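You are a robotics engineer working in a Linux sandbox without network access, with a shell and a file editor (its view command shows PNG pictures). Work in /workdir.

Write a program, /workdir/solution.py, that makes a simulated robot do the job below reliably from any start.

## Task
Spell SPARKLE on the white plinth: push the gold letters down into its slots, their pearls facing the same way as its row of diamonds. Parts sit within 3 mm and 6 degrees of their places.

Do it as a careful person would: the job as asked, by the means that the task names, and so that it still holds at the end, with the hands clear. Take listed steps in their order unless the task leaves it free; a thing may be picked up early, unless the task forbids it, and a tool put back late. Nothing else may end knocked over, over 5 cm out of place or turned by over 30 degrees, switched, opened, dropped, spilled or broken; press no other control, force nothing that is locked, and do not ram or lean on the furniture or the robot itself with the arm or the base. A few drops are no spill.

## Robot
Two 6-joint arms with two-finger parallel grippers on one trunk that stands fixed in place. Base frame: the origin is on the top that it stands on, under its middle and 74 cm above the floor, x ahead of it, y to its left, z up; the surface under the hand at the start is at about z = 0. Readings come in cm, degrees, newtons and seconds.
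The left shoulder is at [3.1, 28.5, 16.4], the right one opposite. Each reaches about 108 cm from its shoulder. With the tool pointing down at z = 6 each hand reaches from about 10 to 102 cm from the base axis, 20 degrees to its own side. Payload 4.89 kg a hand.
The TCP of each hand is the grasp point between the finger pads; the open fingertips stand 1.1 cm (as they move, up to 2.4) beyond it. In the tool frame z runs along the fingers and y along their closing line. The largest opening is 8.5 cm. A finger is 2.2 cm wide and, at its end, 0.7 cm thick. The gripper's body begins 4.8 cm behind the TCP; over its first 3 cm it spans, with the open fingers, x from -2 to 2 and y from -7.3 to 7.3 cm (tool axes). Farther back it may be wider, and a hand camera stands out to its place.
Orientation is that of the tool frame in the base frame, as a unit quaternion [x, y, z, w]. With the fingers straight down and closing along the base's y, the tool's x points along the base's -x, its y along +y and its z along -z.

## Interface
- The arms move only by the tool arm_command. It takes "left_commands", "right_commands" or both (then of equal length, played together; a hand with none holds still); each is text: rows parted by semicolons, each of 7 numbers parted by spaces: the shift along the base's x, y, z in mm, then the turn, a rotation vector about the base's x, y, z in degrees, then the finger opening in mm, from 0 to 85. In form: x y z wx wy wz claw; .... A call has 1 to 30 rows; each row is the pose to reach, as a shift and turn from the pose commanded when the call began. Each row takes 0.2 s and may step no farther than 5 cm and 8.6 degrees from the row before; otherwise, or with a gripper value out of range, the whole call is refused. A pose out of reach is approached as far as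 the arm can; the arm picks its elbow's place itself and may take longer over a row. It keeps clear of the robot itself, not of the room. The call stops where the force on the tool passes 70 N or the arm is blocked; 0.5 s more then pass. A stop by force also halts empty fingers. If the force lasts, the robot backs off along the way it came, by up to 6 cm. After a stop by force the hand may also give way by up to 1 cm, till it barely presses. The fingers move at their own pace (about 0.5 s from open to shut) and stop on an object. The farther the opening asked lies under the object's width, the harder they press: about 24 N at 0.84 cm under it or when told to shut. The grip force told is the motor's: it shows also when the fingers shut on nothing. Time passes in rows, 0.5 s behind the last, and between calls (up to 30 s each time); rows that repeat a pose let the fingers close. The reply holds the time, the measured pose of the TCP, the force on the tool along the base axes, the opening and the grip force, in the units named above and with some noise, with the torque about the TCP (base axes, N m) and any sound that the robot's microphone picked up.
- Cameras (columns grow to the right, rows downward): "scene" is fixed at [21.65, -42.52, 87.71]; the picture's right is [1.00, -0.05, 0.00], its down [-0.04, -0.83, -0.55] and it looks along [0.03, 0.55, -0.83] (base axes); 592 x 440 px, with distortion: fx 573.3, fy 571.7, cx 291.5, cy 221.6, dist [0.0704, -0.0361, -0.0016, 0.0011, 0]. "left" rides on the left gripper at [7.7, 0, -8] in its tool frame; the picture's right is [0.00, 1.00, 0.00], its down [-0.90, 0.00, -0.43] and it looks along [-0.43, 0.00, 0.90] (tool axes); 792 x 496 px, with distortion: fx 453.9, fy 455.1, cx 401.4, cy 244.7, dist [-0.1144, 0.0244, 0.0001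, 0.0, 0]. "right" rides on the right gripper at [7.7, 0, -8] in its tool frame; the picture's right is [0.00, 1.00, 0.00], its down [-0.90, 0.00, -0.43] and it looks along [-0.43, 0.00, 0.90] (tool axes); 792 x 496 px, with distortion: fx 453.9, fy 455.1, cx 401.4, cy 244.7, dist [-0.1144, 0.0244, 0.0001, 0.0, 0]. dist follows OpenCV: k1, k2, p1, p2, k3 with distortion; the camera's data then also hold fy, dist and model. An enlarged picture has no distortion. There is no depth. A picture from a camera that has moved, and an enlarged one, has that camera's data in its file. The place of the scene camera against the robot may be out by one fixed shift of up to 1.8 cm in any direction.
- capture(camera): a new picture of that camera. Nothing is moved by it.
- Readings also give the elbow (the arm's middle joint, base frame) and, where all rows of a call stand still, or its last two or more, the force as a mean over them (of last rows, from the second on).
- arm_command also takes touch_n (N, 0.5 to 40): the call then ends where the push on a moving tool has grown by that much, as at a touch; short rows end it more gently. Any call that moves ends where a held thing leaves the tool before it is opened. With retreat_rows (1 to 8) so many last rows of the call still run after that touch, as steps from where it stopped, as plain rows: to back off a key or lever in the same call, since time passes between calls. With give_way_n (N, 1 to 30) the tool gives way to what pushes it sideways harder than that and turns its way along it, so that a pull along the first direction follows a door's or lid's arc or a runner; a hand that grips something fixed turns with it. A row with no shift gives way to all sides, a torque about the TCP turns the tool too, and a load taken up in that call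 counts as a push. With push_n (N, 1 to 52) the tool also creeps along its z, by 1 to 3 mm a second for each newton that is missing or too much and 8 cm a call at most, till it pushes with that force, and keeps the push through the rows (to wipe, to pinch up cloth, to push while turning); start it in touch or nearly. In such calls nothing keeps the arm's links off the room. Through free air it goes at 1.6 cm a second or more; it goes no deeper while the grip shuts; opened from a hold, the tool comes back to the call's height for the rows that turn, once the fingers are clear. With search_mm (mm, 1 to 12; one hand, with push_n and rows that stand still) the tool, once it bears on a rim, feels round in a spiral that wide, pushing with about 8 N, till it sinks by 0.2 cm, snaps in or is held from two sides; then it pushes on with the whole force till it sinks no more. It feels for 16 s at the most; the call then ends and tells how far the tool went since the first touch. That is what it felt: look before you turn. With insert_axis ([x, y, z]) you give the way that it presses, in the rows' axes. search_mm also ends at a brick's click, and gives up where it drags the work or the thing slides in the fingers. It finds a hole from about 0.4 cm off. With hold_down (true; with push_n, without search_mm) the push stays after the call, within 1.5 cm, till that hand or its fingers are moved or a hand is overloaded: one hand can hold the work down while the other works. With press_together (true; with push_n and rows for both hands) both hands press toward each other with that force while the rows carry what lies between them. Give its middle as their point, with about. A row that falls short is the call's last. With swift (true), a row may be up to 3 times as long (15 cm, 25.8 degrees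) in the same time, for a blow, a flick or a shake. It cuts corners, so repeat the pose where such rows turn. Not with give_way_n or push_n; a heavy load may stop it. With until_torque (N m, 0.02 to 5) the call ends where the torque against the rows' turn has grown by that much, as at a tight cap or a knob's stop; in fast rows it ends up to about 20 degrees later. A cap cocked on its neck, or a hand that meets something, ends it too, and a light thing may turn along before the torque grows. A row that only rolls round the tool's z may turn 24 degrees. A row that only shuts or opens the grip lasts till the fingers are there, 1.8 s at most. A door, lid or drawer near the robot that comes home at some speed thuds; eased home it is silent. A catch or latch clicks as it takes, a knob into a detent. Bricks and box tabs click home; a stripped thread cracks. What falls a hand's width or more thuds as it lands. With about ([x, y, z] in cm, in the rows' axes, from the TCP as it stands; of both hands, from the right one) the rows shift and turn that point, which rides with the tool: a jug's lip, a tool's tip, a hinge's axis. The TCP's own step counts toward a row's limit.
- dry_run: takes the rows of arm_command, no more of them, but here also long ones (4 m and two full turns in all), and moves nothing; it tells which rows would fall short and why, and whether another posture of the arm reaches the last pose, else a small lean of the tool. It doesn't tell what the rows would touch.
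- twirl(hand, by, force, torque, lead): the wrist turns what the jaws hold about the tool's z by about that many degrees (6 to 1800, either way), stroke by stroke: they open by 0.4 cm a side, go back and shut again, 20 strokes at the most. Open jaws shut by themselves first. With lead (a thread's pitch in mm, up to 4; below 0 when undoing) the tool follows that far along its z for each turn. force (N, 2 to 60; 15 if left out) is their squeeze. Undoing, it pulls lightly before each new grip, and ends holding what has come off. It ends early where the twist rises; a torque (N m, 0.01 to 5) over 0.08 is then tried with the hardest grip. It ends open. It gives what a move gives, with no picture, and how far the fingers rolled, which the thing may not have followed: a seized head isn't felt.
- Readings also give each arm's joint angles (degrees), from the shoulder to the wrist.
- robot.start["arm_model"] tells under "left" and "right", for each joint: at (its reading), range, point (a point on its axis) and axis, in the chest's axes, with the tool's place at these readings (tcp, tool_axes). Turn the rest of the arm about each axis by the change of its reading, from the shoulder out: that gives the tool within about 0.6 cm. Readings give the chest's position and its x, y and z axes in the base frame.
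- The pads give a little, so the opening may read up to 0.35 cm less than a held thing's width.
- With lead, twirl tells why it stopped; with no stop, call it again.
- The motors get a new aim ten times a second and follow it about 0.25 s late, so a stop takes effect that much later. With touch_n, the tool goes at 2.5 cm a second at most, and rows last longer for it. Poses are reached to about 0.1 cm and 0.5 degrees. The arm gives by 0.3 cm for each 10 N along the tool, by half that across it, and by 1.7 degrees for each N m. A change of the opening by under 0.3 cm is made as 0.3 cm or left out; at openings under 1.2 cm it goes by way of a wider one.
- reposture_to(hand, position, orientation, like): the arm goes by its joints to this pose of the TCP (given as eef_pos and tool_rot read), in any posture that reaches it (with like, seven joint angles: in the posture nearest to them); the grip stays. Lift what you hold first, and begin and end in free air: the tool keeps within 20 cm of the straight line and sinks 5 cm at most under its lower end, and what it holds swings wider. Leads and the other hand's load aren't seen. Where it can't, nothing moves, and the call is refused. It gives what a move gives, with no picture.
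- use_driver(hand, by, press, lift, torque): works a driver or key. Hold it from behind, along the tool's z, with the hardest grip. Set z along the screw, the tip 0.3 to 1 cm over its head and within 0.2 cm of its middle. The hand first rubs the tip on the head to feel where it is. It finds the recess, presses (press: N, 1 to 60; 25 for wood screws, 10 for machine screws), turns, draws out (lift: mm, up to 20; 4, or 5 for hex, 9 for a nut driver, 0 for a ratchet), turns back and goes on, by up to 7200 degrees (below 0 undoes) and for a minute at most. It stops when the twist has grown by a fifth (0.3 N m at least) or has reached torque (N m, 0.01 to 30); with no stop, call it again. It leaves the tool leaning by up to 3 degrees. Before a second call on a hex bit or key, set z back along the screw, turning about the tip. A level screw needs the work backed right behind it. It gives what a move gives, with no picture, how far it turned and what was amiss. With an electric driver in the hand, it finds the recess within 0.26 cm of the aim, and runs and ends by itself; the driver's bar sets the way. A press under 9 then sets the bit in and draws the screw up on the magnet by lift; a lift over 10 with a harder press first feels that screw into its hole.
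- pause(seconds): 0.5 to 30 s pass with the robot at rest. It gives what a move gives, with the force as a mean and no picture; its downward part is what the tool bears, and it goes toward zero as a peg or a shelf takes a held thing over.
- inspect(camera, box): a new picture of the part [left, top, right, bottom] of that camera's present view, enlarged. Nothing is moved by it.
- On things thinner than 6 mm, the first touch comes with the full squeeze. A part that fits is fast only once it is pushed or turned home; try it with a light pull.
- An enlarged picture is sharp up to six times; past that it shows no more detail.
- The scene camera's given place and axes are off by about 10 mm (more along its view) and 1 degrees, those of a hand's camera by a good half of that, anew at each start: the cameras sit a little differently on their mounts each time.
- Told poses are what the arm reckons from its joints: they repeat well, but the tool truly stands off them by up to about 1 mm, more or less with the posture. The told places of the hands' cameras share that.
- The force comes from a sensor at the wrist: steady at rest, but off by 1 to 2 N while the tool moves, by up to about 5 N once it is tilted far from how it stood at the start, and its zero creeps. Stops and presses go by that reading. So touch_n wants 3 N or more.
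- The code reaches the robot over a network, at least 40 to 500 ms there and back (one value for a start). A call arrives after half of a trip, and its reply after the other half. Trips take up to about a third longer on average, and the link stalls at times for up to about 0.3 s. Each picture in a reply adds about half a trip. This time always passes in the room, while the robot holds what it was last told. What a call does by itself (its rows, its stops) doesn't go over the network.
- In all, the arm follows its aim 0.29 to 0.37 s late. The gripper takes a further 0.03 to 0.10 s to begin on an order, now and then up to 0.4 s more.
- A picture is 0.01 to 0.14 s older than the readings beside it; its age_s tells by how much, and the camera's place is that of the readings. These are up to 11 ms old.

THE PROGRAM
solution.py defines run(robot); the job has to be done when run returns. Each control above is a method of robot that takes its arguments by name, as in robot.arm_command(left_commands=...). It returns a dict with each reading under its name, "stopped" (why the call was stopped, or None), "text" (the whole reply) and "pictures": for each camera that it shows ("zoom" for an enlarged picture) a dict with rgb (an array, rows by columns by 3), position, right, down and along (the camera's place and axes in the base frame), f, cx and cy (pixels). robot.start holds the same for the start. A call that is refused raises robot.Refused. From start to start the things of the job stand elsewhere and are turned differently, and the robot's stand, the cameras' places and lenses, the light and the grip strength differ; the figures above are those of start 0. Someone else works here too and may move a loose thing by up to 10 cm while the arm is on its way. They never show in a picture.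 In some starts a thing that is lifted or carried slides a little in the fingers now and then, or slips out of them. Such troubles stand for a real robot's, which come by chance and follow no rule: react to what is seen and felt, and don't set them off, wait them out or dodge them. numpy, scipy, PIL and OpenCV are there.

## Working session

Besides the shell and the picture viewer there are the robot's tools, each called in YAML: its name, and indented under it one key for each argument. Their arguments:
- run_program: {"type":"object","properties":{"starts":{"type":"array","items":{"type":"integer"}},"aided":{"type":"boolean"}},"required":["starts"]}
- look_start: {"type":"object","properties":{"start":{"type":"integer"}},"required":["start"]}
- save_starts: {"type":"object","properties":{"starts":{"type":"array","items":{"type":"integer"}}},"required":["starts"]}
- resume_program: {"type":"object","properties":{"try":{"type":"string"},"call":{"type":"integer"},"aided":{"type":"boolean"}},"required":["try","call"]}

Start 0 reads:
t: 0.0
left_eef_pos: [53.08, 18.29, 28.17]
left_tool_rot: [-0.001, 1.0, 0.001, -0.001]
left_contact_force: [0.0, 0.0, 0.0]
left_torque: [0.0, 0.0, 0.0]
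left_opening: 8.51
left_grasp_force: 0.0
left_joint angles: [12.0, 3.2, 0.0, 96.2, 99.3, 90.0, 12.2]
left_elbow: [8.2, 40.8, 58.81]
right_eef_pos: [51.58, -22.1, 30.03]
right_tool_rot: [0.001, 1.0, 0.0, 0.0]
right_contact_force: [0.0, 0.0, 0.0]
right_torque: [0.0, 0.0, 0.0]
right_opening: 8.51
right_grasp_force: 0.1
right_joint angles: [8.0, -1.4, 0.0, 98.2, 96.8, 90.0, 8.0]
right_elbow: [4.89, -41.4, 58.88]
chest position: [-0.03, -0.02, 16.39]
chest axes: [[1.0, 0.0, 0.0], [0.0, 1.0, 0.0], [0.0, 0.0, 1.0]]
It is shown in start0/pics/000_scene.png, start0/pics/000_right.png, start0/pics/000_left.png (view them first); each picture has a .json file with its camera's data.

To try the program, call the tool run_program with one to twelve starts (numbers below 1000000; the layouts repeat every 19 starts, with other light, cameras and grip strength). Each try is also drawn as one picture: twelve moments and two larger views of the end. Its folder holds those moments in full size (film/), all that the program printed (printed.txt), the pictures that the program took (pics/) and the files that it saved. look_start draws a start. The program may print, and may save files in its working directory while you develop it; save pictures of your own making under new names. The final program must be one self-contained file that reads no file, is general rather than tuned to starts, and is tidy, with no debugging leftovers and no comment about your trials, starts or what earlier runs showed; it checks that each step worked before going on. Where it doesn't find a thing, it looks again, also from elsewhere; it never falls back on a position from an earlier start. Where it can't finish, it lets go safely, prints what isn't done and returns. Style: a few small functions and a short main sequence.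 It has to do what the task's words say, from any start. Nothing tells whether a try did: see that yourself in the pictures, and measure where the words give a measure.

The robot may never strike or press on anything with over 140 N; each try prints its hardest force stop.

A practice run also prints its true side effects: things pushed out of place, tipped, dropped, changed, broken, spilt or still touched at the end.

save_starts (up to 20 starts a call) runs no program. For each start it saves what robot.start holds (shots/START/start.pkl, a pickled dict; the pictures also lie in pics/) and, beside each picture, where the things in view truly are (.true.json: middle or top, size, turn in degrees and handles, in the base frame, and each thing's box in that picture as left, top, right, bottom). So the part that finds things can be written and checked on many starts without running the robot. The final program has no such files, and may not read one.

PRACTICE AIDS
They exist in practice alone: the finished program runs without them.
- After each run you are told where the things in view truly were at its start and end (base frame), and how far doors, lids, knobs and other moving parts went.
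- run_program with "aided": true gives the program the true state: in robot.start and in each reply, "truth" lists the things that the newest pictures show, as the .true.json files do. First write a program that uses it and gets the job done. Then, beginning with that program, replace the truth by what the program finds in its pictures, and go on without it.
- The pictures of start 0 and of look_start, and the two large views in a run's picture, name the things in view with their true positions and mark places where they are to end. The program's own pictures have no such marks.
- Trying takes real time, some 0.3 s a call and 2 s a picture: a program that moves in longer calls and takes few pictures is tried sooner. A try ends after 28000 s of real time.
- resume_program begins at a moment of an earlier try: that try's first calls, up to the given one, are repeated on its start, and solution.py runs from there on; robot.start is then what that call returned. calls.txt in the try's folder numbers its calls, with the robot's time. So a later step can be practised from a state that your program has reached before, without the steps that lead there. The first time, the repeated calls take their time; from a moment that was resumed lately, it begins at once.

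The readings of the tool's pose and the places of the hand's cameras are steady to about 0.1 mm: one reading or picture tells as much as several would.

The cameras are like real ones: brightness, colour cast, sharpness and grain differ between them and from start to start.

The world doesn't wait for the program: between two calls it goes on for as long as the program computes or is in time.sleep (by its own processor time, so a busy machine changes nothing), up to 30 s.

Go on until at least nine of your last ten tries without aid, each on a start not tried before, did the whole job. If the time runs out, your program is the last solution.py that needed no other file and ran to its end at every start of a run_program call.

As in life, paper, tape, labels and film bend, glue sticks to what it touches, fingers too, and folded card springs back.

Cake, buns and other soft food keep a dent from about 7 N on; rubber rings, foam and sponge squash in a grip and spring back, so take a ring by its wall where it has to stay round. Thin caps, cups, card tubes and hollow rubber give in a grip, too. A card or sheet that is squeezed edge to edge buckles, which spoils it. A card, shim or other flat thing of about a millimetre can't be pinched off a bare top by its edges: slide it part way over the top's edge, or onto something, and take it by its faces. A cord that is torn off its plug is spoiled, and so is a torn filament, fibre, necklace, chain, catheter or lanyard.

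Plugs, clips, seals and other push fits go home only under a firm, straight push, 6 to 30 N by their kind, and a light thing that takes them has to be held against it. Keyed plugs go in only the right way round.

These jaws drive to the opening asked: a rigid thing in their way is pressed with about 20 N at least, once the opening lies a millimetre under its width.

```bash
cd /workdir; ls -laR . | head -50; cat start0/pics/*.json; nproc; free -g; python3 -V
```

```text
.:
total 16
drwxr-xr-x  4 agent agent 4096 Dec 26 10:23 .
drwxr-xr-x 22 root  root  4096 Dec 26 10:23 ..
drwxr-xr-x  2 agent agent 4096 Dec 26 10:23 pics
drwxr-xr-x  3 agent agent 4096 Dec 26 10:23 start0

./pics:
total 8
drwxr-xr-x 2 agent agent 4096 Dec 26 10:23 .
drwxr-xr-x 4 agent agent 4096 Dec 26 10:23 ..

./start0:
total 12
drwxr-xr-x 3 agent agent 4096 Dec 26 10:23 .
drwxr-xr-x 4 agent agent 4096 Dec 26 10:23 ..
drwxr-xr-x 2 agent agent 4096 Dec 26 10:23 pics

./start0/pics:
total 1324
drwxr-xr-x 2 agent agent   4096 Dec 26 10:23 .
drwxr-xr-x 3 agent agent   4096 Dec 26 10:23 ..
-rw-r--r-- 1 agent agent    264 Jan  1  1970 000_left.json
-rw-r--r-- 1 agent agent 534640 Jan  1  1970 000_left.png
-rw-r--r-- 1 agent agent    267 Jan  1  1970 000_right.json
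-rw-r--r-- 1 agent agent 415806 Jan  1  1970 000_right.png
-rw-r--r-- 1 agent agent    274 Jan  1  1970 000_scene.json
-rw-r--r-- 1 agent agent 378406 Jan  1  1970 000_scene.png
{"position": [45.37, 18.26, 36.16], "right": [-0.0023, 1.0, 0.0022], "down": [0.9038, 0.0011, 0.428], "along": [0.428, 0.003, -0.9038], "f": 453.9, "cx": 401.4, "cy": 244.7, "fy": 455.1, "dist": [-0.1144, 0.0244, 0.0001, 0.0, 0], "model": "radial", "age_s": 0.024}{"position": [43.94, -22.1, 38.02], "right": [0.0013, 1.0, 0.0016], "down": [0.9027, -0.0019, 0.4303], "along": [0.4303, 0.0009, -0.9027], "f": 453.9, "cx": 401.4, "cy": 244.7, "fy": 455.1, "dist": [-0.1144, 0.0244, 0.0001, 0.0, 0], "model": "radial", "age_s": 0.028}{"position": [21.65, -42.52, 87.71], "right": [0.9986, -0.0532, 0.0], "down": [-0.0443, -0.831, -0.5544], "along": [0.0295, 0.5537, -0.8322], "f": 573.3, "cx": 291.5, "cy": 221.6, "fy": 571.7, "dist": [0.0704, -0.0361, -0.0016, 0.0011, 0], "model": "radial", "age_s": 0.036}2
               total        used        free      shared  buff/cache   available
Mem:               3           0           3           0           0           3
Swap:              0           0           0
Python 3.13.15
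```

View /workdir/start0/pics/000_scene.png

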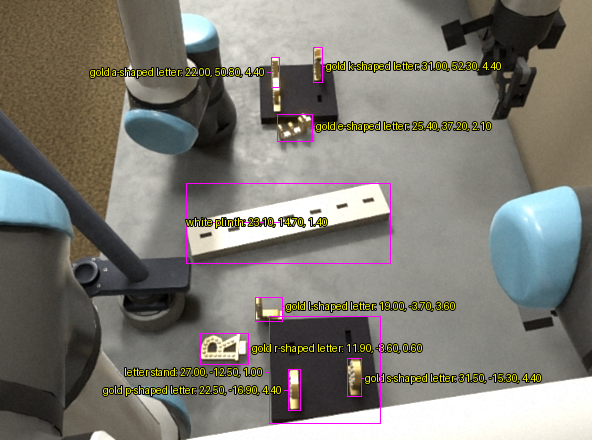

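View /workdir/start0/pics/000_right.png

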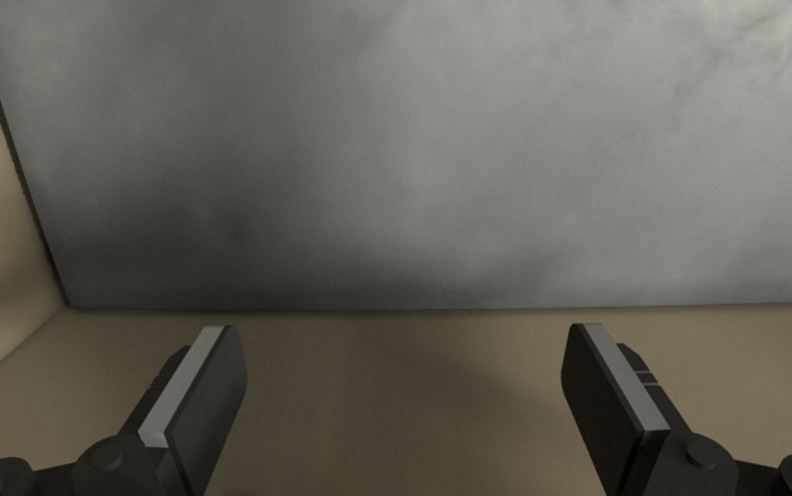

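View /workdir/start0/pics/000_left.png

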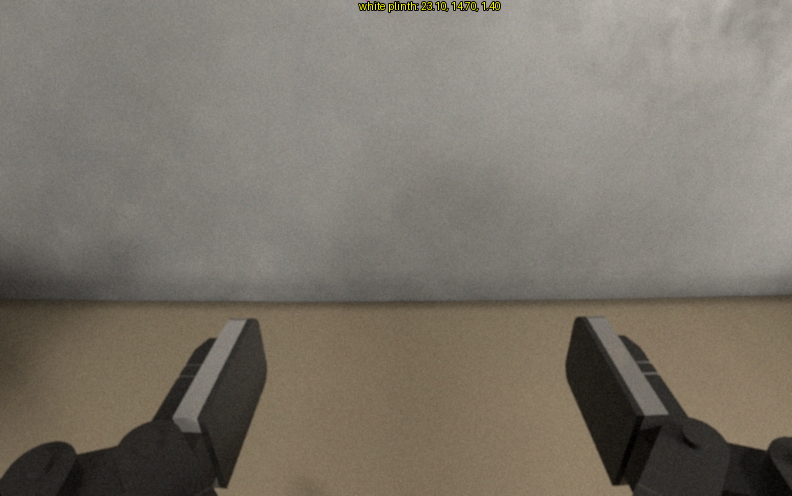

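save_starts:
  starts: [0,1,2,3,4,5,6,7,8,9,10,11,12,13,14,15,16,17,18]

```text
shots/0: start.pkl, pics/000_scene.true.json, pics/000_right.true.json, pics/000_left.true.json
shots/1: start.pkl, pics/000_scene.true.json, pics/000_right.true.json, pics/000_left.true.json
shots/2: start.pkl, pics/000_scene.true.json, pics/000_right.true.json, pics/000_left.true.json
shots/3: start.pkl, pics/000_scene.true.json, pics/000_right.true.json, pics/000_left.true.json
shots/4: start.pkl, pics/000_scene.true.json, pics/000_right.true.json, pics/000_left.true.json
shots/5: start.pkl, pics/000_scene.true.json, pics/000_right.true.json, pics/000_left.true.json
shots/6: start.pkl, pics/000_scene.true.json, pics/000_right.true.json, pics/000_left.true.json
shots/7: start.pkl, pics/000_scene.true.json, pics/000_right.true.json, pics/000_left.true.json
shots/8: start.pkl, pics/000_scene.true.json, pics/000_right.true.json, pics/000_left.true.json
shots/9: start.pkl, pics/000_scene.true.json, pics/000_right.true.json, pics/000_left.true.json
shots/10: start.pkl, pics/000_scene.true.json, pics/000_right.true.json, pics/000_left.true.json
shots/11: start.pkl, pics/000_scene.true.json, pics/000_right.true.json, pics/000_left.true.json
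shots/12: start.pkl, pics/000_scene.true.json, pics/000_right.true.json, pics/000_left.true.json
shots/13: start.pkl, pics/000_scene.true.json, pics/000_right.true.json, pics/000_left.true.json
shots/14: start.pkl, pics/000_scene.true.json, pics/000_right.true.json, pics/000_left.true.json
shots/15: start.pkl, pics/000_scene.true.json, pics/000_right.true.json, pics/000_left.true.json
shots/16: start.pkl, pics/000_scene.true.json, pics/000_right.true.json, pics/000_left.true.json
shots/17: start.pkl, pics/000_scene.true.json, pics/000_right.true.json, pics/000_left.true.json
shots/18: start.pkl, pics/000_scene.true.json, pics/000_right.true.json, pics/000_left.true.json
```

```bash
cd /workdir; ls -R shots/0; cat shots/0/pics/000_scene.true.json; echo; python3 -c "
import pickle
d=pickle.load(open('shots/0/start.pkl','rb'))
for k,v in d.items():
    if k=='pictures':
        for c,p in v.items(): print(c,{a:(b if a!='rgb' else b.shape) for a,b in p.items()})
    else: print(k,repr(v))
"; pip list 2>/dev/null
```

```text
shots/0:
pics
start.pkl

shots/0/pics:
000_left.json
000_left.png
000_left.true.json
000_right.json
000_right.png
000_right.true.json
000_scene.json
000_scene.png
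000_scene.true.json
{"time_s": 0.0, "things": [{"name": "white plinth", "centre": [23.1, 14.7, 1.4], "size": [36.0, 7.0, 2.8], "yaw": -168.0, "tilt": 0, "foot_top_z": [0.0, 2.8], "box": [186, 183, 390, 263]}, {"name": "gold s-shaped letter", "centre": [31.5, -15.3, 4.4], "size": [4.4, 1.4, 7.2], "yaw": -90.0, "tilt": 0, "foot_top_z": [0.9, 8.0], "box": [347, 358, 361, 396]}, {"name": "gold p-shaped letter", "centre": [22.5, -16.9, 4.4], "size": [4.4, 1.4, 7.2], "yaw": -90.0, "tilt": 0, "foot_top_z": [0.9, 8.0], "box": [288, 369, 300, 410]}, {"name": "gold a-shaped letter", "centre": [22.0, 50.8, 4.4], "size": [4.4, 1.4, 7.2], "yaw": -90.0, "tilt": 0, "foot_top_z": [0.9, 8.0], "box": [271, 57, 279, 87]}, {"name": "gold r-shaped letter", "centre": [11.9, -8.6, 0.6], "size": [4.4, 1.4, 7.2], "yaw": 86.0, "tilt": 92, "foot_top_z": [-0.2, 1.5], "box": [200, 333, 248, 364]}, {"name": "gold k-shaped letter", "centre": [31.0, 52.3, 4.4], "size": [4.4, 1.4, 7.2], "yaw": -90.0, "tilt": 0, "foot_top_z": [0.9, 8.0], "box": [313, 47, 322, 82]}, {"name": "gold l-shaped letter", "centre": [19.0, -3.7, 3.6], "size": [4.4, 1.4, 7.2], "yaw": -2.0, "tilt": 0, "foot_top_z": [0.0, 7.2], "box": [255, 297, 282, 321]}, {"name": "gold e-shaped letter", "centre": [25.4, 37.2, 2.1], "size": [4.4, 1.4, 7.2], "yaw": -157.0, "tilt": 94, "foot_top_z": [-0.3, 4.5], "box": [277, 114, 312, 141]}, {"name": "letter stand", "centre": [27.0, -12.5, 1.0], "size": [15.6, 16.0, 2.0], "yaw": -90.0, "tilt": 0, "foot_top_z": [0.0, 2.1], "box": [269, 316, 380, 423]}]}
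stopped None
text 't: 0.0\nleft_eef_pos: [53.08, 18.29, 28.17]\nleft_tool_rot: [-0.001, 1.0, 0.001, -0.001]\nleft_contact_force: [0.0, 0.0, 0.0]\nleft_torque: [0.0, 0.0, 0.0]\nleft_opening: 8.51\nleft_grasp_force: 0.0\nleft_joint angles: [12.0, 3.2, 0.0, 96.2, 99.3, 90.0, 12.2]\nleft_elbow: [8.2, 40.8, 58.81]\nright_eef_pos: [51.58, -22.1, 30.03]\nright_tool_rot: [0.001, 1.0, 0.0, 0.0]\nright_contact_force: [0.0, 0.0, 0.0]\nright_torque: [0.0, 0.0, 0.0]\nright_opening: 8.51\nright_grasp_force: 0.1\nright_joint angles: [8.0, -1.4, 0.0, 98.2, 96.8, 90.0, 8.0]\nright_elbow: [4.89, -41.4, 58.88]\nchest position: [-0.03, -0.02, 16.39]\nchest axes: [[1.0, 0.0, 0.0], [0.0, 1.0, 0.0], [0.0, 0.0, 1.0]]'
t 0.0
left_eef_pos [53.08, 18.29, 28.17]
left_tool_rot [-0.001, 1.0, 0.001, -0.001]
left_contact_force [0.0, 0.0, 0.0]
left_torque [0.0, 0.0, 0.0]
left_opening 8.51
left_grasp_force 0.0
left_joint angles [12.0, 3.2, 0.0, 96.2, 99.3, 90.0, 12.2]
left_elbow [8.2, 40.8, 58.81]
right_eef_pos [51.58, -22.1, 30.03]
right_tool_rot [0.001, 1.0, 0.0, 0.0]
right_contact_force [0.0, 0.0, 0.0]
right_torque [0.0, 0.0, 0.0]
right_opening 8.51
right_grasp_force 0.1
right_joint angles [8.0, -1.4, 0.0, 98.2, 96.8, 90.0, 8.0]
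right_elbow [4.89, -41.4, 58.88]
chest position [-0.03, -0.02, 16.39]
chest axes [[1.0, 0.0, 0.0], [0.0, 1.0, 0.0], [0.0, 0.0, 1.0]]
scene {'position': array([ 21.65, -42.52,  87.71]), 'right': array([ 0.9986, -0.0532,  0.    ]), 'down': array([-0.0443, -0.831 , -0.5544]), 'along': array([ 0.0295,  0.5537, -0.8322]), 'f': 573.3, 'cx': 291.5, 'cy': 221.6, 'fy': 571.7, 'dist': array([ 0.0704, -0.0361, -0.0016,  0.0011,  0.    ]), 'model': 'radial', 'age_s': 0.036, 'rgb': (440, 592, 3)}
right {'position': array([ 43.94, -22.1 ,  38.02]), 'right': array([0.0013, 1.    , 0.0016]), 'down': array([ 0.9027, -0.0019,  0.4303]), 'along': array([ 4.303e-01,  9.000e-04, -9.027e-01]), 'f': 453.9, 'cx': 401.4, 'cy': 244.7, 'fy': 455.1, 'dist': array([-1.144e-01,  2.440e-02,  1.000e-04,  0.000e+00,  0.000e+00]), 'model': 'radial', 'age_s': 0.028, 'rgb': (496, 792, 3)}
left {'position': array([45.37, 18.26, 36.16]), 'right': array([-0.0023,  1.    ,  0.0022]), 'down': array([0.9038, 0.0011, 0.428 ]), 'along': array([ 0.428 ,  0.003 , -0.9038]), 'f': 453.9, 'cx': 401.4, 'cy': 244.7, 'fy': 455.1, 'dist': array([-1.144e-01,  2.440e-02,  1.000e-04,  0.000e+00,  0.000e+00]), 'model': 'radial', 'age_s': 0.024, 'rgb': (496, 792, 3)}
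arm_model {'left': {'at': [12.01, 3.2, 0.0, 96.24, 99.28, 90.04, 12.15], 'range': [[-170.0, 170.0], [-95.0, 112.0], [0.0, 0.0], [2.0, 164.0], [-66.0, 273.0], [-170.0, 170.0], [-175.0, 175.0]], 'point': [[6.0, 42.0, 0.0], [3.13, 28.5, 0.0], [3.13, 28.5, 0.0], [8.17, 40.82, 42.44], [45.99, 32.78, 36.01], [43.35, 20.35, 36.01], [53.11, 18.29, 25.98]], 'axis': [[0.0, 0.0, -1.0], [0.2081, 0.9781, 0.0], [0.0, 0.0, 0.0], [0.2081, 0.9781, 0.0], [-0.2081, -0.9781, 0.0], [0.9781, -0.2081, -0.0028], [0.0026, -0.0012, 1.0]], 'slides': [False, False, False, False, False, False, False], 'tcp': [53.07, 18.3, 11.78], 'tool_axes': [[-1.0, -0.0025, 0.0026], [-0.0025, 1.0, 0.0012], [-0.0026, 0.0012, -1.0]]}, 'right': {'at': [7.95, -1.39, 0.0, 98.2, 96.82, 89.97, 8.01], 'range': [[-170.0, 170.0], [-95.0, 112.0], [0.0, 0.0], [2.0, 164.0], [-66.0, 273.0], [-170.0, 170.0], [-175.0, 175.0]], 'point': [[6.0, -42.0, 0.0], [4.09, -28.33, 0.0], [4.09, -28.33, 0.0], [4.88, -41.45, 42.49], [43.43, -36.06, 37.84], [41.67, -23.49, 37.84], [51.58, -22.1, 27.84]], 'axis': [[0.0, 0.0, 1.0], [-0.1384, 0.9904, 0.0], [0.0, 0.0, 0.0], [-0.1384, 0.9904, 0.0], [0.1384, -0.9904, 0.0], [-0.9904, -0.1384, -0.0001], [0.0001, 0.0005, -1.0]], 'slides': [False, False, False, False, False, False, False], 'tcp': [51.58, -22.09, 13.64], 'tool_axes': [[-1.0, 0.0011, -0.0001], [0.0011, 1.0, 0.0005], [0.0001, 0.0005, -1.0]]}}
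```

```bash
cd /workdir; mkdir -p v; python3 -c "
import pickle,numpy as np,cv2
ims=[pickle.load(open(f'shots/{i}/start.pkl','rb'))['pictures']['scene']['rgb'] for i in range(19)]
print([i.shape for i in ims])
ims.append(np.zeros_like(ims[0]))
for k in range(0,20,6):
    s=ims[k:k+6]
    while len(s)<6: s.append(np.zeros_like(ims[0]))
    s=[cv2.putText(cv2.resize(x,(592,440)).copy(),str(k+j),(5,25),0,0.9,(255,0,0),2) for j,x in enumerate(s)]
    cv2.imwrite(f'v/m{k}.png',np.vstack([np.hstack(s[:3]),np.hstack(s[3:])])[:,:,::-1])
"
```

```text
[(440, 592, 3), (440, 592, 3), (440, 592, 3), (440, 592, 3), (440, 592, 3), (440, 592, 3), (440, 592, 3), (440, 592, 3), (440, 592, 3), (440, 592, 3), (440, 592, 3), (440, 592, 3), (440, 592, 3), (440, 592, 3), (440, 592, 3), (440, 592, 3), (440, 592, 3), (440, 592, 3), (440, 592, 3)]
```

View /workdir/v/m0.png

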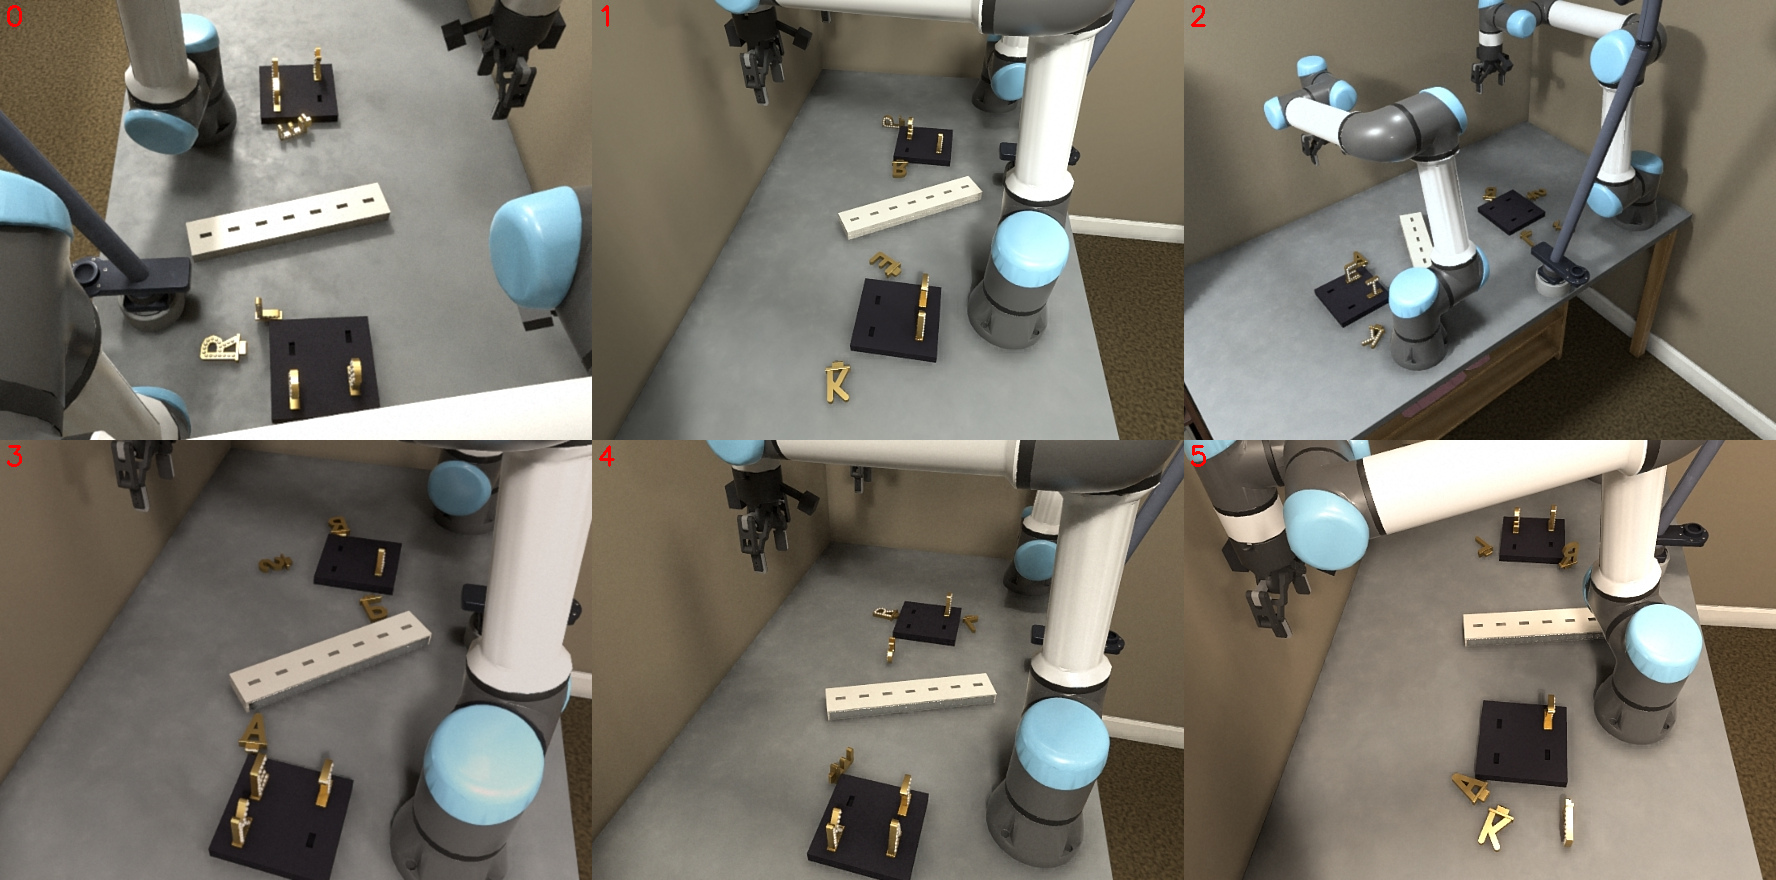

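View /workdir/v/m6.png

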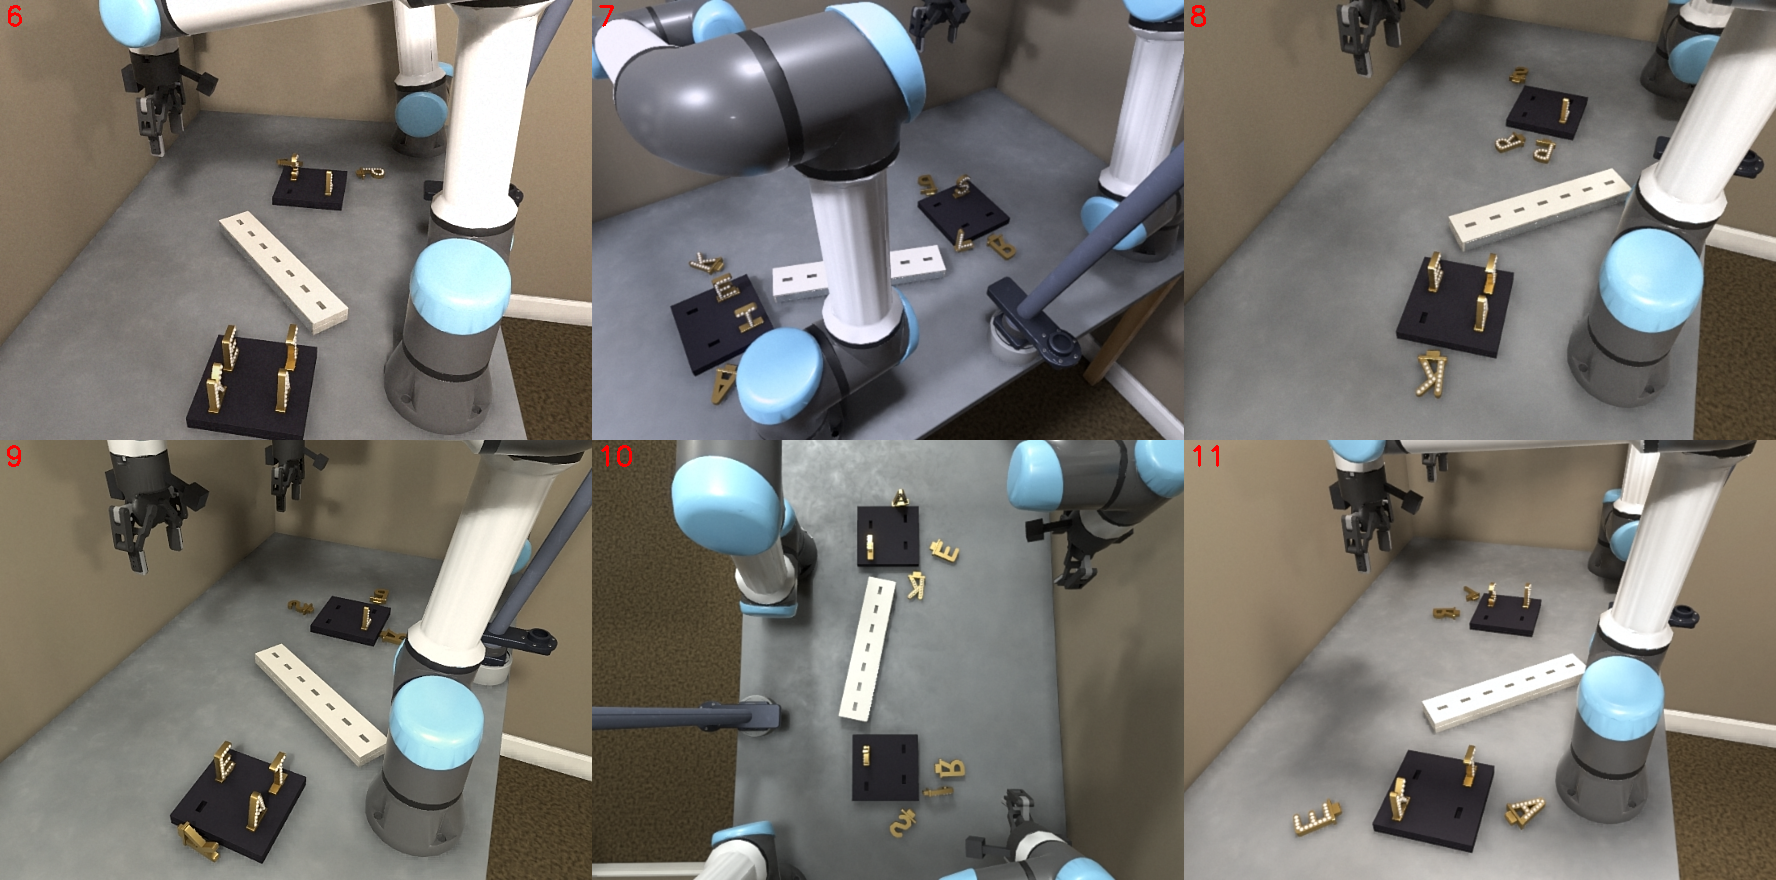

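View /workdir/v/m12.png

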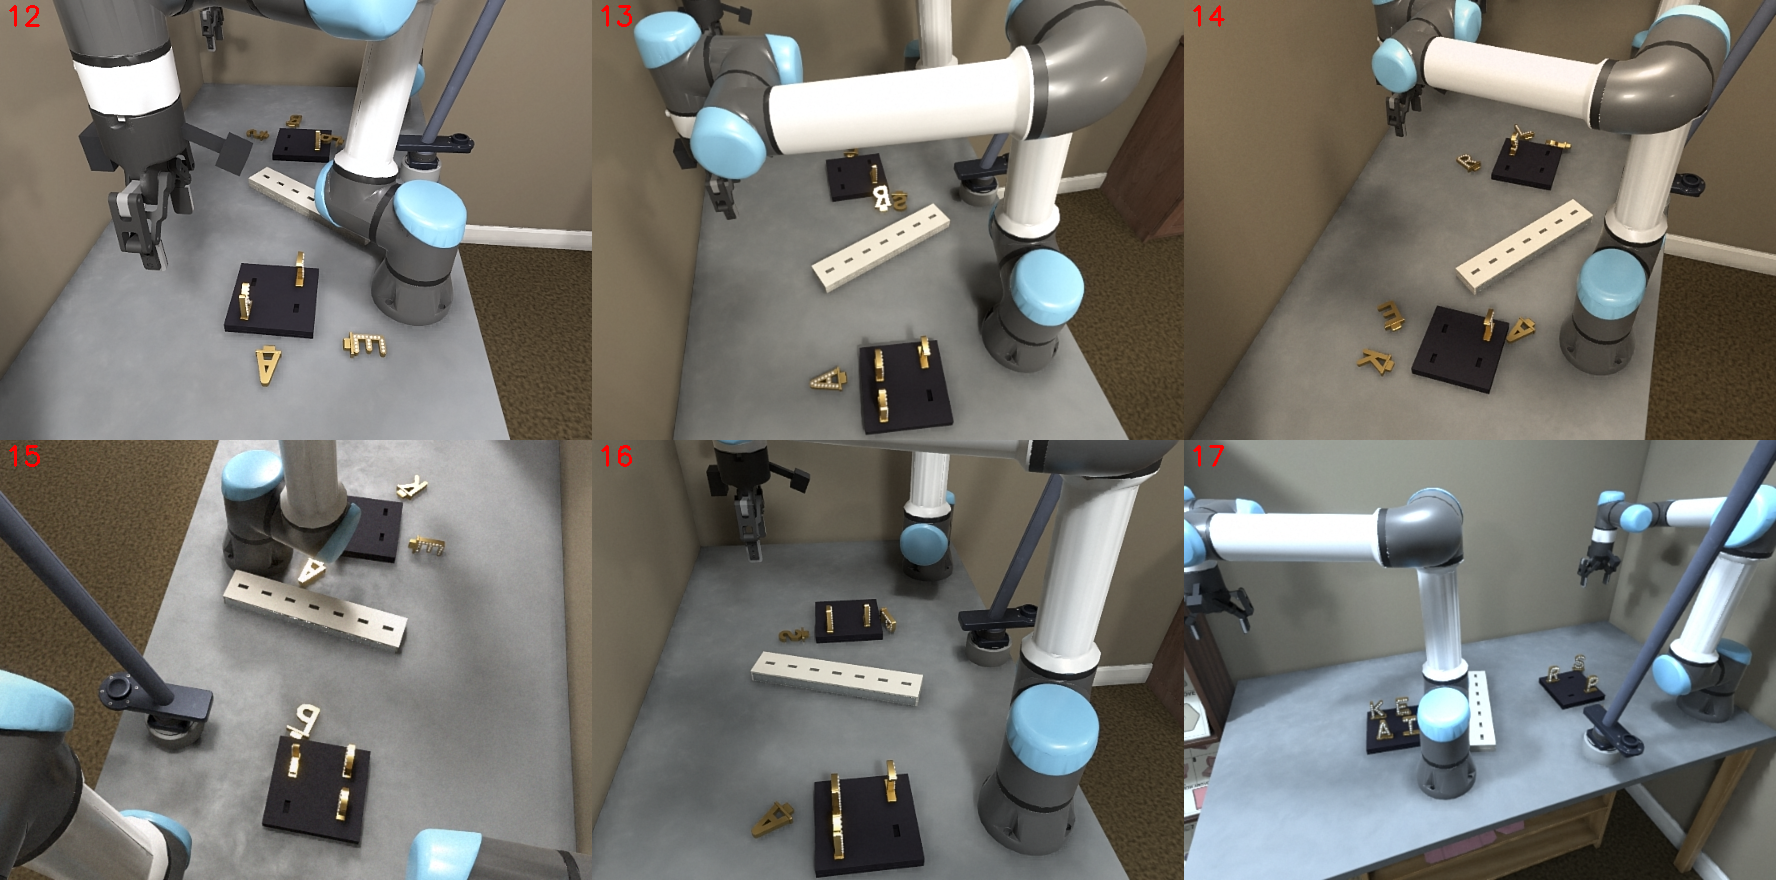

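```bash
cd /workdir; python3 -c "
import json,pickle
for i in range(19):
    d=pickle.load(open(f'shots/{i}/start.pkl','rb'))
    print('==',i,d['left_eef_pos'],d['right_eef_pos'],d['scene']['position'] if 'scene' in d else d['pictures']['scene']['position'],d['chest position'])
    for t in json.load(open(f'shots/{i}/pics/000_scene.true.json'))['things']:
        print('  ',t['name'].replace('gold ','').replace('-shaped letter',''),t['centre'],t['size'] if 'letter' not in t['name'] or 'stand' in t['name'] or t['size']!=[4.4,1.4,7.2] else '',t['yaw'],t['tilt'],{k:v for k,v in t.items() if k not in('name','centre','size','yaw','tilt','box','foot_top_z')} or '')
"; python3 -c "
import scipy,cv2,numpy,PIL;print(scipy.__version__,cv2.__version__,numpy.__version__)
import importlib
for m in ['matplotlib','torch','sklearn','skimage','numba','mujoco']:
    try: importlib.import_module(m);print(m,'yes')
    except Exception as e: print(m,'no')"; which gcc g++
```

```text
== 0 [53.08, 18.29, 28.17] [51.58, -22.1, 30.03] [ 21.65 -42.52  87.71] [-0.03, -0.02, 16.39]
   white plinth [23.1, 14.7, 1.4] [36.0, 7.0, 2.8] -168.0 0 
   s [31.5, -15.3, 4.4]  -90.0 0 
   p [22.5, -16.9, 4.4]  -90.0 0 
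   a [22.0, 50.8, 4.4]  -90.0 0 
   r [11.9, -8.6, 0.6]  86.0 92 
   k [31.0, 52.3, 4.4]  -90.0 0 
   l [19.0, -3.7, 3.6]  -2.0 0 
   e [25.4, 37.2, 2.1]  -157.0 94 
   letter stand [27.0, -12.5, 1.0] [15.6, 16.0, 2.0] -90.0 0 
== 1 [56.71, 17.77, 32.6] [54.56, -23.5, 32.68] [21.79 92.74 75.02] [-0.02, 0.01, 16.39]
   white plinth [27.7, 14.6, 1.4] [36.0, 7.0, 2.8] 31.0 0 
   s [31.5, -15.3, 4.4]  -90.0 0 
   p [37.3, -22.0, 2.1]  -8.0 94 
   a [22.5, 49.3, 4.4]  -90.0 0 
   r [32.7, -1.0, 0.7]  -175.0 90 
   k [35.8, 60.6, 0.7]  -165.0 90 
   l [22.5, -9.7, 4.4]  -90.0 0 
   e [31.3, 33.6, 0.7]  58.0 90 
   letter stand [27.0, -12.5, 1.0] [15.6, 16.0, 2.0] -90.0 0 
== 2 [62.92, 32.58, 25.93] [58.46, -25.51, 31.68] [-77.89  88.17 121.32] [0.01, -0.0, 16.39]
   white plinth [33.8, 22.0, 1.4] [36.0, 7.0, 2.8] -23.0 0 
   s [33.9, -25.8, 0.7]  -8.0 90 
   p [15.9, -20.7, 0.7]  -58.0 90 
   a [44.0, 37.9, 0.7]  76.0 90 
   r [44.1, -13.5, 0.7]  43.0 90 
   k [16.2, 49.5, 0.6]  32.0 92 
   l [18.7, -8.5, 0.7]  -95.0 90 
   e [36.5, 43.7, 4.4]  -90.0 0 
   letter stand [32.0, 46.5, 1.0] [15.6, 16.0, 2.0] -90.0 0 
   t [27.5, 42.1, 4.4]  -90.0 0 
   letter stand [32.0, -12.5, 1.0] [15.6, 16.0, 2.0] -90.0 0 
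== 3 [54.79, 12.14, 30.73] [53.39, -39.76, 24.85] [17.12 80.71 74.39] [0.01, 0.01, 16.41]
   white plinth [27.0, 11.7, 1.4] [36.0, 7.0, 2.8] -140.0 0 
   s [44.0, -13.5, 0.7]  123.0 90 
   p [22.0, -4.4, 0.7]  -153.0 90 
   a [35.9, 29.9, 0.7]  7.0 90 
   r [33.6, -30.1, 0.7]  22.0 90 
   k [32.7, 47.2, 4.4]  -93.0 0 
   l [22.5, -14.7, 4.4]  -90.0 0 
   e [32.3, 40.0, 4.4]  -93.0 0 
   letter stand [27.0, -17.5, 1.0] [15.6, 16.0, 2.0] -90.0 0 
== 4 [57.03, 20.69, 32.89] [54.02, -30.51, 29.99] [20.07 89.85 70.27] [0.02, -0.0, 16.39]
   white plinth [31.2, 17.5, 1.4] [36.0, 7.0, 2.8] -158.0 0 
   s [38.6, 3.1, 2.0]  -84.0 95 
   p [27.5, -16.9, 4.4]  -90.0 0 
   a [27.3, 52.2, 4.4]  -92.0 0 
   r [43.8, -14.7, 0.6]  -101.0 92 
   k [36.3, 53.5, 4.4]  -92.0 0 
   l [20.2, -15.3, 0.7]  -151.0 90 
   e [39.9, 39.7, 2.1]  -105.0 94 
   letter stand [32.0, -12.5, 1.0] [15.6, 16.0, 2.0] -90.0 0 
== 5 [63.41, 47.52, 28.53] [56.01, -3.02, 32.52] [29.96 98.28 83.26] [-0.01, -0.0, 16.41]
   white plinth [23.1, 22.5, 1.4] [36.0, 7.0, 2.8] -171.0 0 
   s [31.5, -10.3, 4.4]  -90.0 0 
   p [22.5, -11.9, 4.4]  -90.0 0 
   a [35.7, 61.1, 0.7]  62.0 90 
   r [18.2, 1.4, 3.6]  28.0 0 
   k [30.6, 67.7, 0.7]  163.0 90 
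   l [40.1, -3.8, 0.7]  44.0 90 
   e [19.1, 66.2, 2.1]  -90.0 94 
   letter stand [27.0, -7.5, 1.0] [15.6, 16.0, 2.0] -90.0 0 
== 6 [53.37, 17.27, 25.71] [65.73, -35.39, 31.29] [18.24 94.68 65.45] [0.01, 0.01, 16.4]
   white plinth [34.4, 18.8, 1.4] [36.0, 7.0, 2.8] 132.0 0 
   s [36.5, -15.3, 4.4]  -90.0 0 
   p [18.3, -22.5, 0.6]  102.0 92 
   a [27.5, 49.3, 4.4]  -90.0 0 
   r [39.0, -23.1, 1.7]  -114.0 82 
   k [36.5, 50.9, 4.4]  -90.0 0 
   l [27.5, -9.7, 4.4]  -90.0 0 
   e [36.5, 43.7, 4.4]  -90.0 0 
   t [27.5, 42.1, 4.4]  -90.0 0 
   letter stand [32.0, 46.5, 1.0] [15.6, 16.0, 2.0] -90.0 0 
   letter stand [32.0, -12.5, 1.0] [15.6, 16.0, 2.0] -90.0 0 
== 7 [57.97, 31.13, 25.76] [62.25, -23.09, 28.38] [-27.87  46.85  83.26] [-0.01, 0.01, 16.39]
   white plinth [28.4, 18.0, 1.4] [36.0, 7.0, 2.8] -110.0 0 
   s [36.5, -15.3, 4.4]  -90.0 0 
   p [44.7, -10.8, 0.7]  70.0 90 
   a [19.7, 50.3, 0.7]  -132.0 90 
   r [19.2, -13.6, 0.7]  -86.0 90 
   k [48.3, 44.9, 0.6]  -53.0 92 
   l [22.9, -5.8, 3.6]  -103.0 0 
   e [36.5, 43.7, 4.4]  -90.0 0 
   t [27.5, 42.1, 4.4]  -90.0 0 
   letter stand [32.0, 46.5, 1.0] [15.6, 16.0, 2.0] -90.0 0 
   letter stand [32.0, -12.5, 1.0] [15.6, 16.0, 2.0] -90.0 0 
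== 8 [50.14, 25.18, 33.83] [52.39, -19.99, 30.34] [13.62 87.32 74.32] [0.01, -0.02, 16.39]
   white plinth [24.9, 15.2, 1.4] [36.0, 7.0, 2.8] -137.0 0 
   s [43.1, -31.5, 0.7]  2.0 90 
   p [29.3, -3.3, 0.6]  2.0 92 
   a [27.3, 43.7, 4.4]  -83.0 0 
   r [37.0, -3.6, 0.6]  -42.0 92 
   k [31.6, 54.1, 0.6]  16.0 92 
   l [27.5, -14.7, 4.4]  -90.0 0 
   e [37.0, 39.3, 4.4]  -83.0 0 
   letter stand [32.0, -17.5, 1.0] [15.6, 16.0, 2.0] -90.0 0 
   t [28.2, 36.6, 4.4]  -83.0 0 
   letter stand [32.2, 41.5, 1.0] [15.6, 16.0, 2.0] -83.0 0 
== 9 [51.7, 36.66, 33.55] [53.33, -17.36, 24.69] [ 5.15 94.51 66.98] [0.01, -0.01, 16.41]
   white plinth [29.6, 24.0, 1.4] [36.0, 7.0, 2.8] -33.0 0 
   s [46.2, -8.6, 0.7]  83.0 90 
   p [28.7, -22.0, 0.7]  4.0 90 
   a [27.4, 54.2, 4.4]  -92.0 0 
   r [20.2, -4.4, 0.7]  -93.0 90 
   k [33.7, 60.9, 2.1]  172.0 94 
   l [27.5, -4.7, 4.4]  -90.0 0 
   e [36.2, 48.3, 4.4]  -92.0 0 
   letter stand [32.0, -7.5, 1.0] [15.6, 16.0, 2.0] -90.0 0 
   t [27.2, 47.0, 4.4]  -92.0 0 
   letter stand [31.8, 51.3, 1.0] [15.6, 16.0, 2.0] -92.0 0 
== 10 [61.99, 28.27, 34.1] [52.66, -19.31, 29.46] [ 32.29   2.07 106.48] [-0.02, 0.01, 16.41]
   white plinth [26.9, 16.9, 1.4] [36.0, 7.0, 2.8] 78.0 0 
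   s [35.4, -25.5, 0.7]  -42.0 90 
   p [43.7, -17.9, 2.1]  -173.0 94 
   a [35.2, 55.4, 3.6]  8.0 0 
   r [46.8, -12.7, 0.7]  92.0 90 
   k [39.2, 33.5, 0.6]  174.0 92 
   l [26.7, -9.6, 4.4]  -90.0 0 
   e [46.5, 42.7, 0.7]  66.0 90 
   letter stand [31.2, -12.4, 1.0] [15.6, 16.0, 2.0] -90.0 0 
== 11 [49.96, 25.54, 30.61] [52.59, -19.53, 32.08] [13.09 96.84 67.62] [-0.0, 0.02, 16.38]
   white plinth [25.5, 22.8, 1.4] [36.0, 7.0, 2.8] 40.0 0 
   s [36.5, -10.3, 4.4]  -90.0 0 
   p [27.5, -11.9, 4.4]  -90.0 0 
   a [17.4, 50.5, 0.6]  134.0 92 
   r [47.6, -4.8, 0.7]  104.0 90 
   k [36.5, 55.9, 4.4]  -90.0 0 
   l [44.7, -16.0, 0.7]  53.0 90 
   e [49.5, 59.3, 0.6]  -50.0 92 
   letter stand [32.0, -7.5, 1.0] [15.6, 16.0, 2.0] -90.0 0 
   t [27.5, 47.1, 4.4]  -90.0 0 
   letter stand [32.0, 51.5, 1.0] [15.6, 16.0, 2.0] -90.0 0 
== 12 [38.98, 67.03, 35.18] [58.09, -24.72, 25.83] [20.65 99.09 67.  ] [-0.01, -0.02, 16.41]
   white plinth [27.4, 16.3, 1.4] [36.0, 7.0, 2.8] -35.0 0 
   s [46.6, -18.1, 0.7]  75.0 90 
   p [23.7, -12.7, 2.8]  73.0 90 
   a [31.2, 60.6, 0.7]  -177.0 90 
   r [36.2, -27.7, 0.7]  -8.0 90 
   k [36.5, 50.9, 4.4]  -90.0 0 
   l [27.5, -9.7, 4.4]  -89.0 0 
   e [15.2, 55.1, 0.6]  94.0 92 
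   letter stand [32.0, -12.5, 1.0] [15.6, 16.0, 2.0] -90.0 0 
   letter stand [32.0, 46.5, 1.0] [15.6, 16.0, 2.0] -90.0 0 
   t [27.5, 42.1, 4.4]  -90.0 0 
== 13 [57.55, 18.76, 29.76] [60.87, -24.43, 32.0] [40.54 75.32 83.16] [0.0, -0.01, 16.41]
   white plinth [29.2, 13.7, 1.4] [36.0, 7.0, 2.8] 23.0 0 
   s [21.8, -1.0, 0.7]  171.0 90 
   p [31.6, -25.0, 0.7]  -13.0 90 
   a [46.1, 43.8, 0.6]  -91.0 92 
   r [26.8, -1.7, 1.6]  0.0 68 
   k [36.8, 51.4, 4.4]  -95.0 0 
   l [27.5, -9.8, 4.4]  -90.0 0 
   e [36.1, 44.2, 4.4]  -95.0 0 
   letter stand [32.0, -12.5, 1.0] [15.6, 16.0, 2.0] -90.0 0 
== 14 [52.28, 20.37, 31.92] [50.64, -24.15, 31.58] [ 11.07 109.35 106.42] [-0.0, -0.01, 16.41]
   white plinth [25.6, 21.1, 1.4] [36.0, 7.0, 2.8] -126.0 0 
   s [36.5, -10.3, 4.4]  -90.0 0 
   p [25.4, -16.3, 2.0]  84.0 93 
   a [21.5, 44.2, 0.7]  149.0 90 
   r [47.3, -3.7, 0.6]  -123.0 92 
   k [47.6, 59.3, 0.7]  88.0 90 
   l [36.1, -20.9, 0.6]  -146.0 92 
   e [48.8, 48.4, 0.7]  44.0 90 
   letter stand [32.0, -7.5, 1.0] [15.6, 16.0, 2.0] -90.0 0 
== 15 [33.82, 75.31, 30.62] [51.32, -28.18, 27.14] [ 26.8  -36.36  99.04] [0.01, 0.02, 16.4]
   white plinth [20.4, 27.9, 1.4] [36.0, 7.0, 2.8] -9.0 0 
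   s [31.5, -10.3, 4.4]  -90.0 0 
   p [22.4, 4.0, 0.7]  165.0 90 
   a [18.1, 37.9, 0.7]  -27.0 90 
   r [31.5, -3.1, 4.4]  -90.0 0 
   k [36.3, 65.3, 0.7]  141.0 90 
   l [22.5, -4.7, 4.4]  -90.0 0 
   e [40.9, 47.8, 2.1]  -179.0 94 
   letter stand [27.0, 51.5, 1.0] [15.6, 16.0, 2.0] -90.0 0 
   t [22.5, 47.1, 4.4]  -90.0 0 
   letter stand [27.0, -7.5, 1.0] [15.6, 16.0, 2.0] -90.0 0 
== 16 [46.78, 8.04, 33.72] [57.03, -44.12, 30.29] [37.43 84.09 70.63] [-0.01, 0.01, 16.39]
   white plinth [35.0, 6.5, 1.4] [36.0, 7.0, 2.8] 161.0 0 
   s [44.6, -11.0, 0.7]  94.0 90 
   p [21.7, -13.3, 2.1]  -71.0 94 
   a [46.8, 39.5, 0.7]  127.0 90 
   r [35.8, -11.5, 4.4]  -90.0 0 
   k [36.5, 45.9, 4.4]  -90.0 0 
   l [26.8, -13.0, 4.4]  -90.0 0 
   e [36.5, 38.7, 4.4]  -90.0 0 
   letter stand [31.3, -15.9, 1.0] [15.6, 16.0, 2.0] -90.0 0 
== 17 [34.78, 85.83, 34.2] [51.3, -28.19, 27.19] [-59.06  59.01  77.1 ] [0.0, 0.01, 16.41]
   white plinth [27.6, 25.4, 1.4] [36.0, 7.0, 2.8] -17.0 0 
   s [36.1, -16.3, 3.6]  -113.0 0 
   p [22.5, -11.9, 4.4]  -90.0 0 
   a [22.6, 54.7, 4.4]  -97.0 0 
   r [31.5, -3.1, 4.4]  -90.0 0 
   k [31.8, 55.2, 4.4]  -97.0 0 
   e [30.9, 48.1, 4.4]  -97.0 0 
   letter stand [27.0, -7.5, 1.0] [15.6, 16.0, 2.0] -90.0 0 
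== 18 [56.25, 66.85, 35.63] [54.79, -24.46, 35.19] [-28.12  59.5   90.03] [-0.01, 0.01, 16.4]
   white plinth [24.5, 17.3, 1.4] [36.0, 7.0, 2.8] -84.0 0 
   s [46.7, -10.7, 0.6]  -50.0 92 
   p [27.5, -16.9, 4.4]  -90.0 0 
   a [27.5, 49.3, 4.4]  -90.0 0 
   r [36.5, -8.1, 4.4]  -90.0 0 
   k [25.6, 58.4, 0.7]  -178.0 90 
   l [19.2, -19.3, 0.6]  95.0 92 
   e [36.5, 43.7, 4.4]  -90.0 0 
   letter stand [32.0, -12.5, 1.0] [15.6, 16.0, 2.0] -90.0 0 
1.16.1 4.12.0 2.3.5
matplotlib no
torch no
sklearn no
skimage no
numba no
mujoco yeswhich: no gcc in (/usr/local/sbin:/usr/local/bin:/usr/sbin:/usr/bin:/sbin:/bin)
which: no g++ in (/usr/local/sbin:/usr/local/bin:/usr/sbin:/usr/bin:/sbin:/bin)
```

save_starts:
  starts: [19,20,21,22,23,24,25,26,27,28,29,30,31,32,33,34,35,36,37]

```text
shots/19: start.pkl, pics/000_scene.true.json, pics/000_right.true.json, pics/000_left.true.json
shots/20: start.pkl, pics/000_scene.true.json, pics/000_right.true.json, pics/000_left.true.json
shots/21: start.pkl, pics/000_scene.true.json, pics/000_right.true.json, pics/000_left.true.json
shots/22: start.pkl, pics/000_scene.true.json, pics/000_right.true.json, pics/000_left.true.json
shots/23: start.pkl, pics/000_scene.true.json, pics/000_right.true.json, pics/000_left.true.json
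shots/24: start.pkl, pics/000_scene.true.json, pics/000_right.true.json, pics/000_left.true.json
shots/25: start.pkl, pics/000_scene.true.json, pics/000_right.true.json, pics/000_left.true.json
shots/26: start.pkl, pics/000_scene.true.json, pics/000_right.true.json, pics/000_left.true.json
shots/27: start.pkl, pics/000_scene.true.json, pics/000_right.true.json, pics/000_left.true.json
shots/28: start.pkl, pics/000_scene.true.json, pics/000_right.true.json, pics/000_left.true.json
shots/29: start.pkl, pics/000_scene.true.json, pics/000_right.true.json, pics/000_left.true.json
shots/30: start.pkl, pics/000_scene.true.json, pics/000_right.true.json, pics/000_left.true.json
shots/31: start.pkl, pics/000_scene.true.json, pics/000_right.true.json, pics/000_left.true.json
shots/32: start.pkl, pics/000_scene.true.json, pics/000_right.true.json, pics/000_left.true.json
shots/33: start.pkl, pics/000_scene.true.json, pics/000_right.true.json, pics/000_left.true.json
shots/34: start.pkl, pics/000_scene.true.json, pics/000_right.true.json, pics/000_left.true.json
shots/35: start.pkl, pics/000_scene.true.json, pics/000_right.true.json, pics/000_left.true.json
shots/36: start.pkl, pics/000_scene.true.json, pics/000_right.true.json, pics/000_left.true.json
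shots/37: start.pkl, pics/000_scene.true.json, pics/000_right.true.json, pics/000_left.true.json
```

look_start:
  start: 13

```text
t: 0.0
left_eef_pos: [57.55, 18.76, 29.76]
left_tool_rot: [0.0, 1.0, 0.0, 0.0]
left_contact_force: [0.0, 0.0, 0.0]
left_torque: [0.0, 0.0, 0.0]
left_opening: 8.53
left_grasp_force: 0.0
left_joint angles: [10.5, 8.1, 0.0, 88.6, 96.7, 90.0, 10.5]
left_elbow: [11.7, 40.2, 58.5]
right_eef_pos: [60.87, -24.43, 32.0]
right_tool_rot: [0.0, 1.0, 0.0, 0.0]
right_contact_force: [0.0, 0.0, 0.0]
right_torque: [0.0, 0.0, 0.0]
right_opening: 8.53
right_grasp_force: 0.0
right_joint angles: [4.3, 9.3, 0.0, 83.8, 93.1, 90.0, 4.3]
right_elbow: [12.81, -40.79, 58.3]
chest position: [0.0, -0.01, 16.41]
chest axes: [[1.0, 0.0, 0.0], [0.0, 1.0, 0.0], [0.0, 0.0, 1.0]]
pictures: runs/003_start13/pics/000_scene.png, runs/003_start13/pics/000_right.png, runs/003_start13/pics/000_left.png
```

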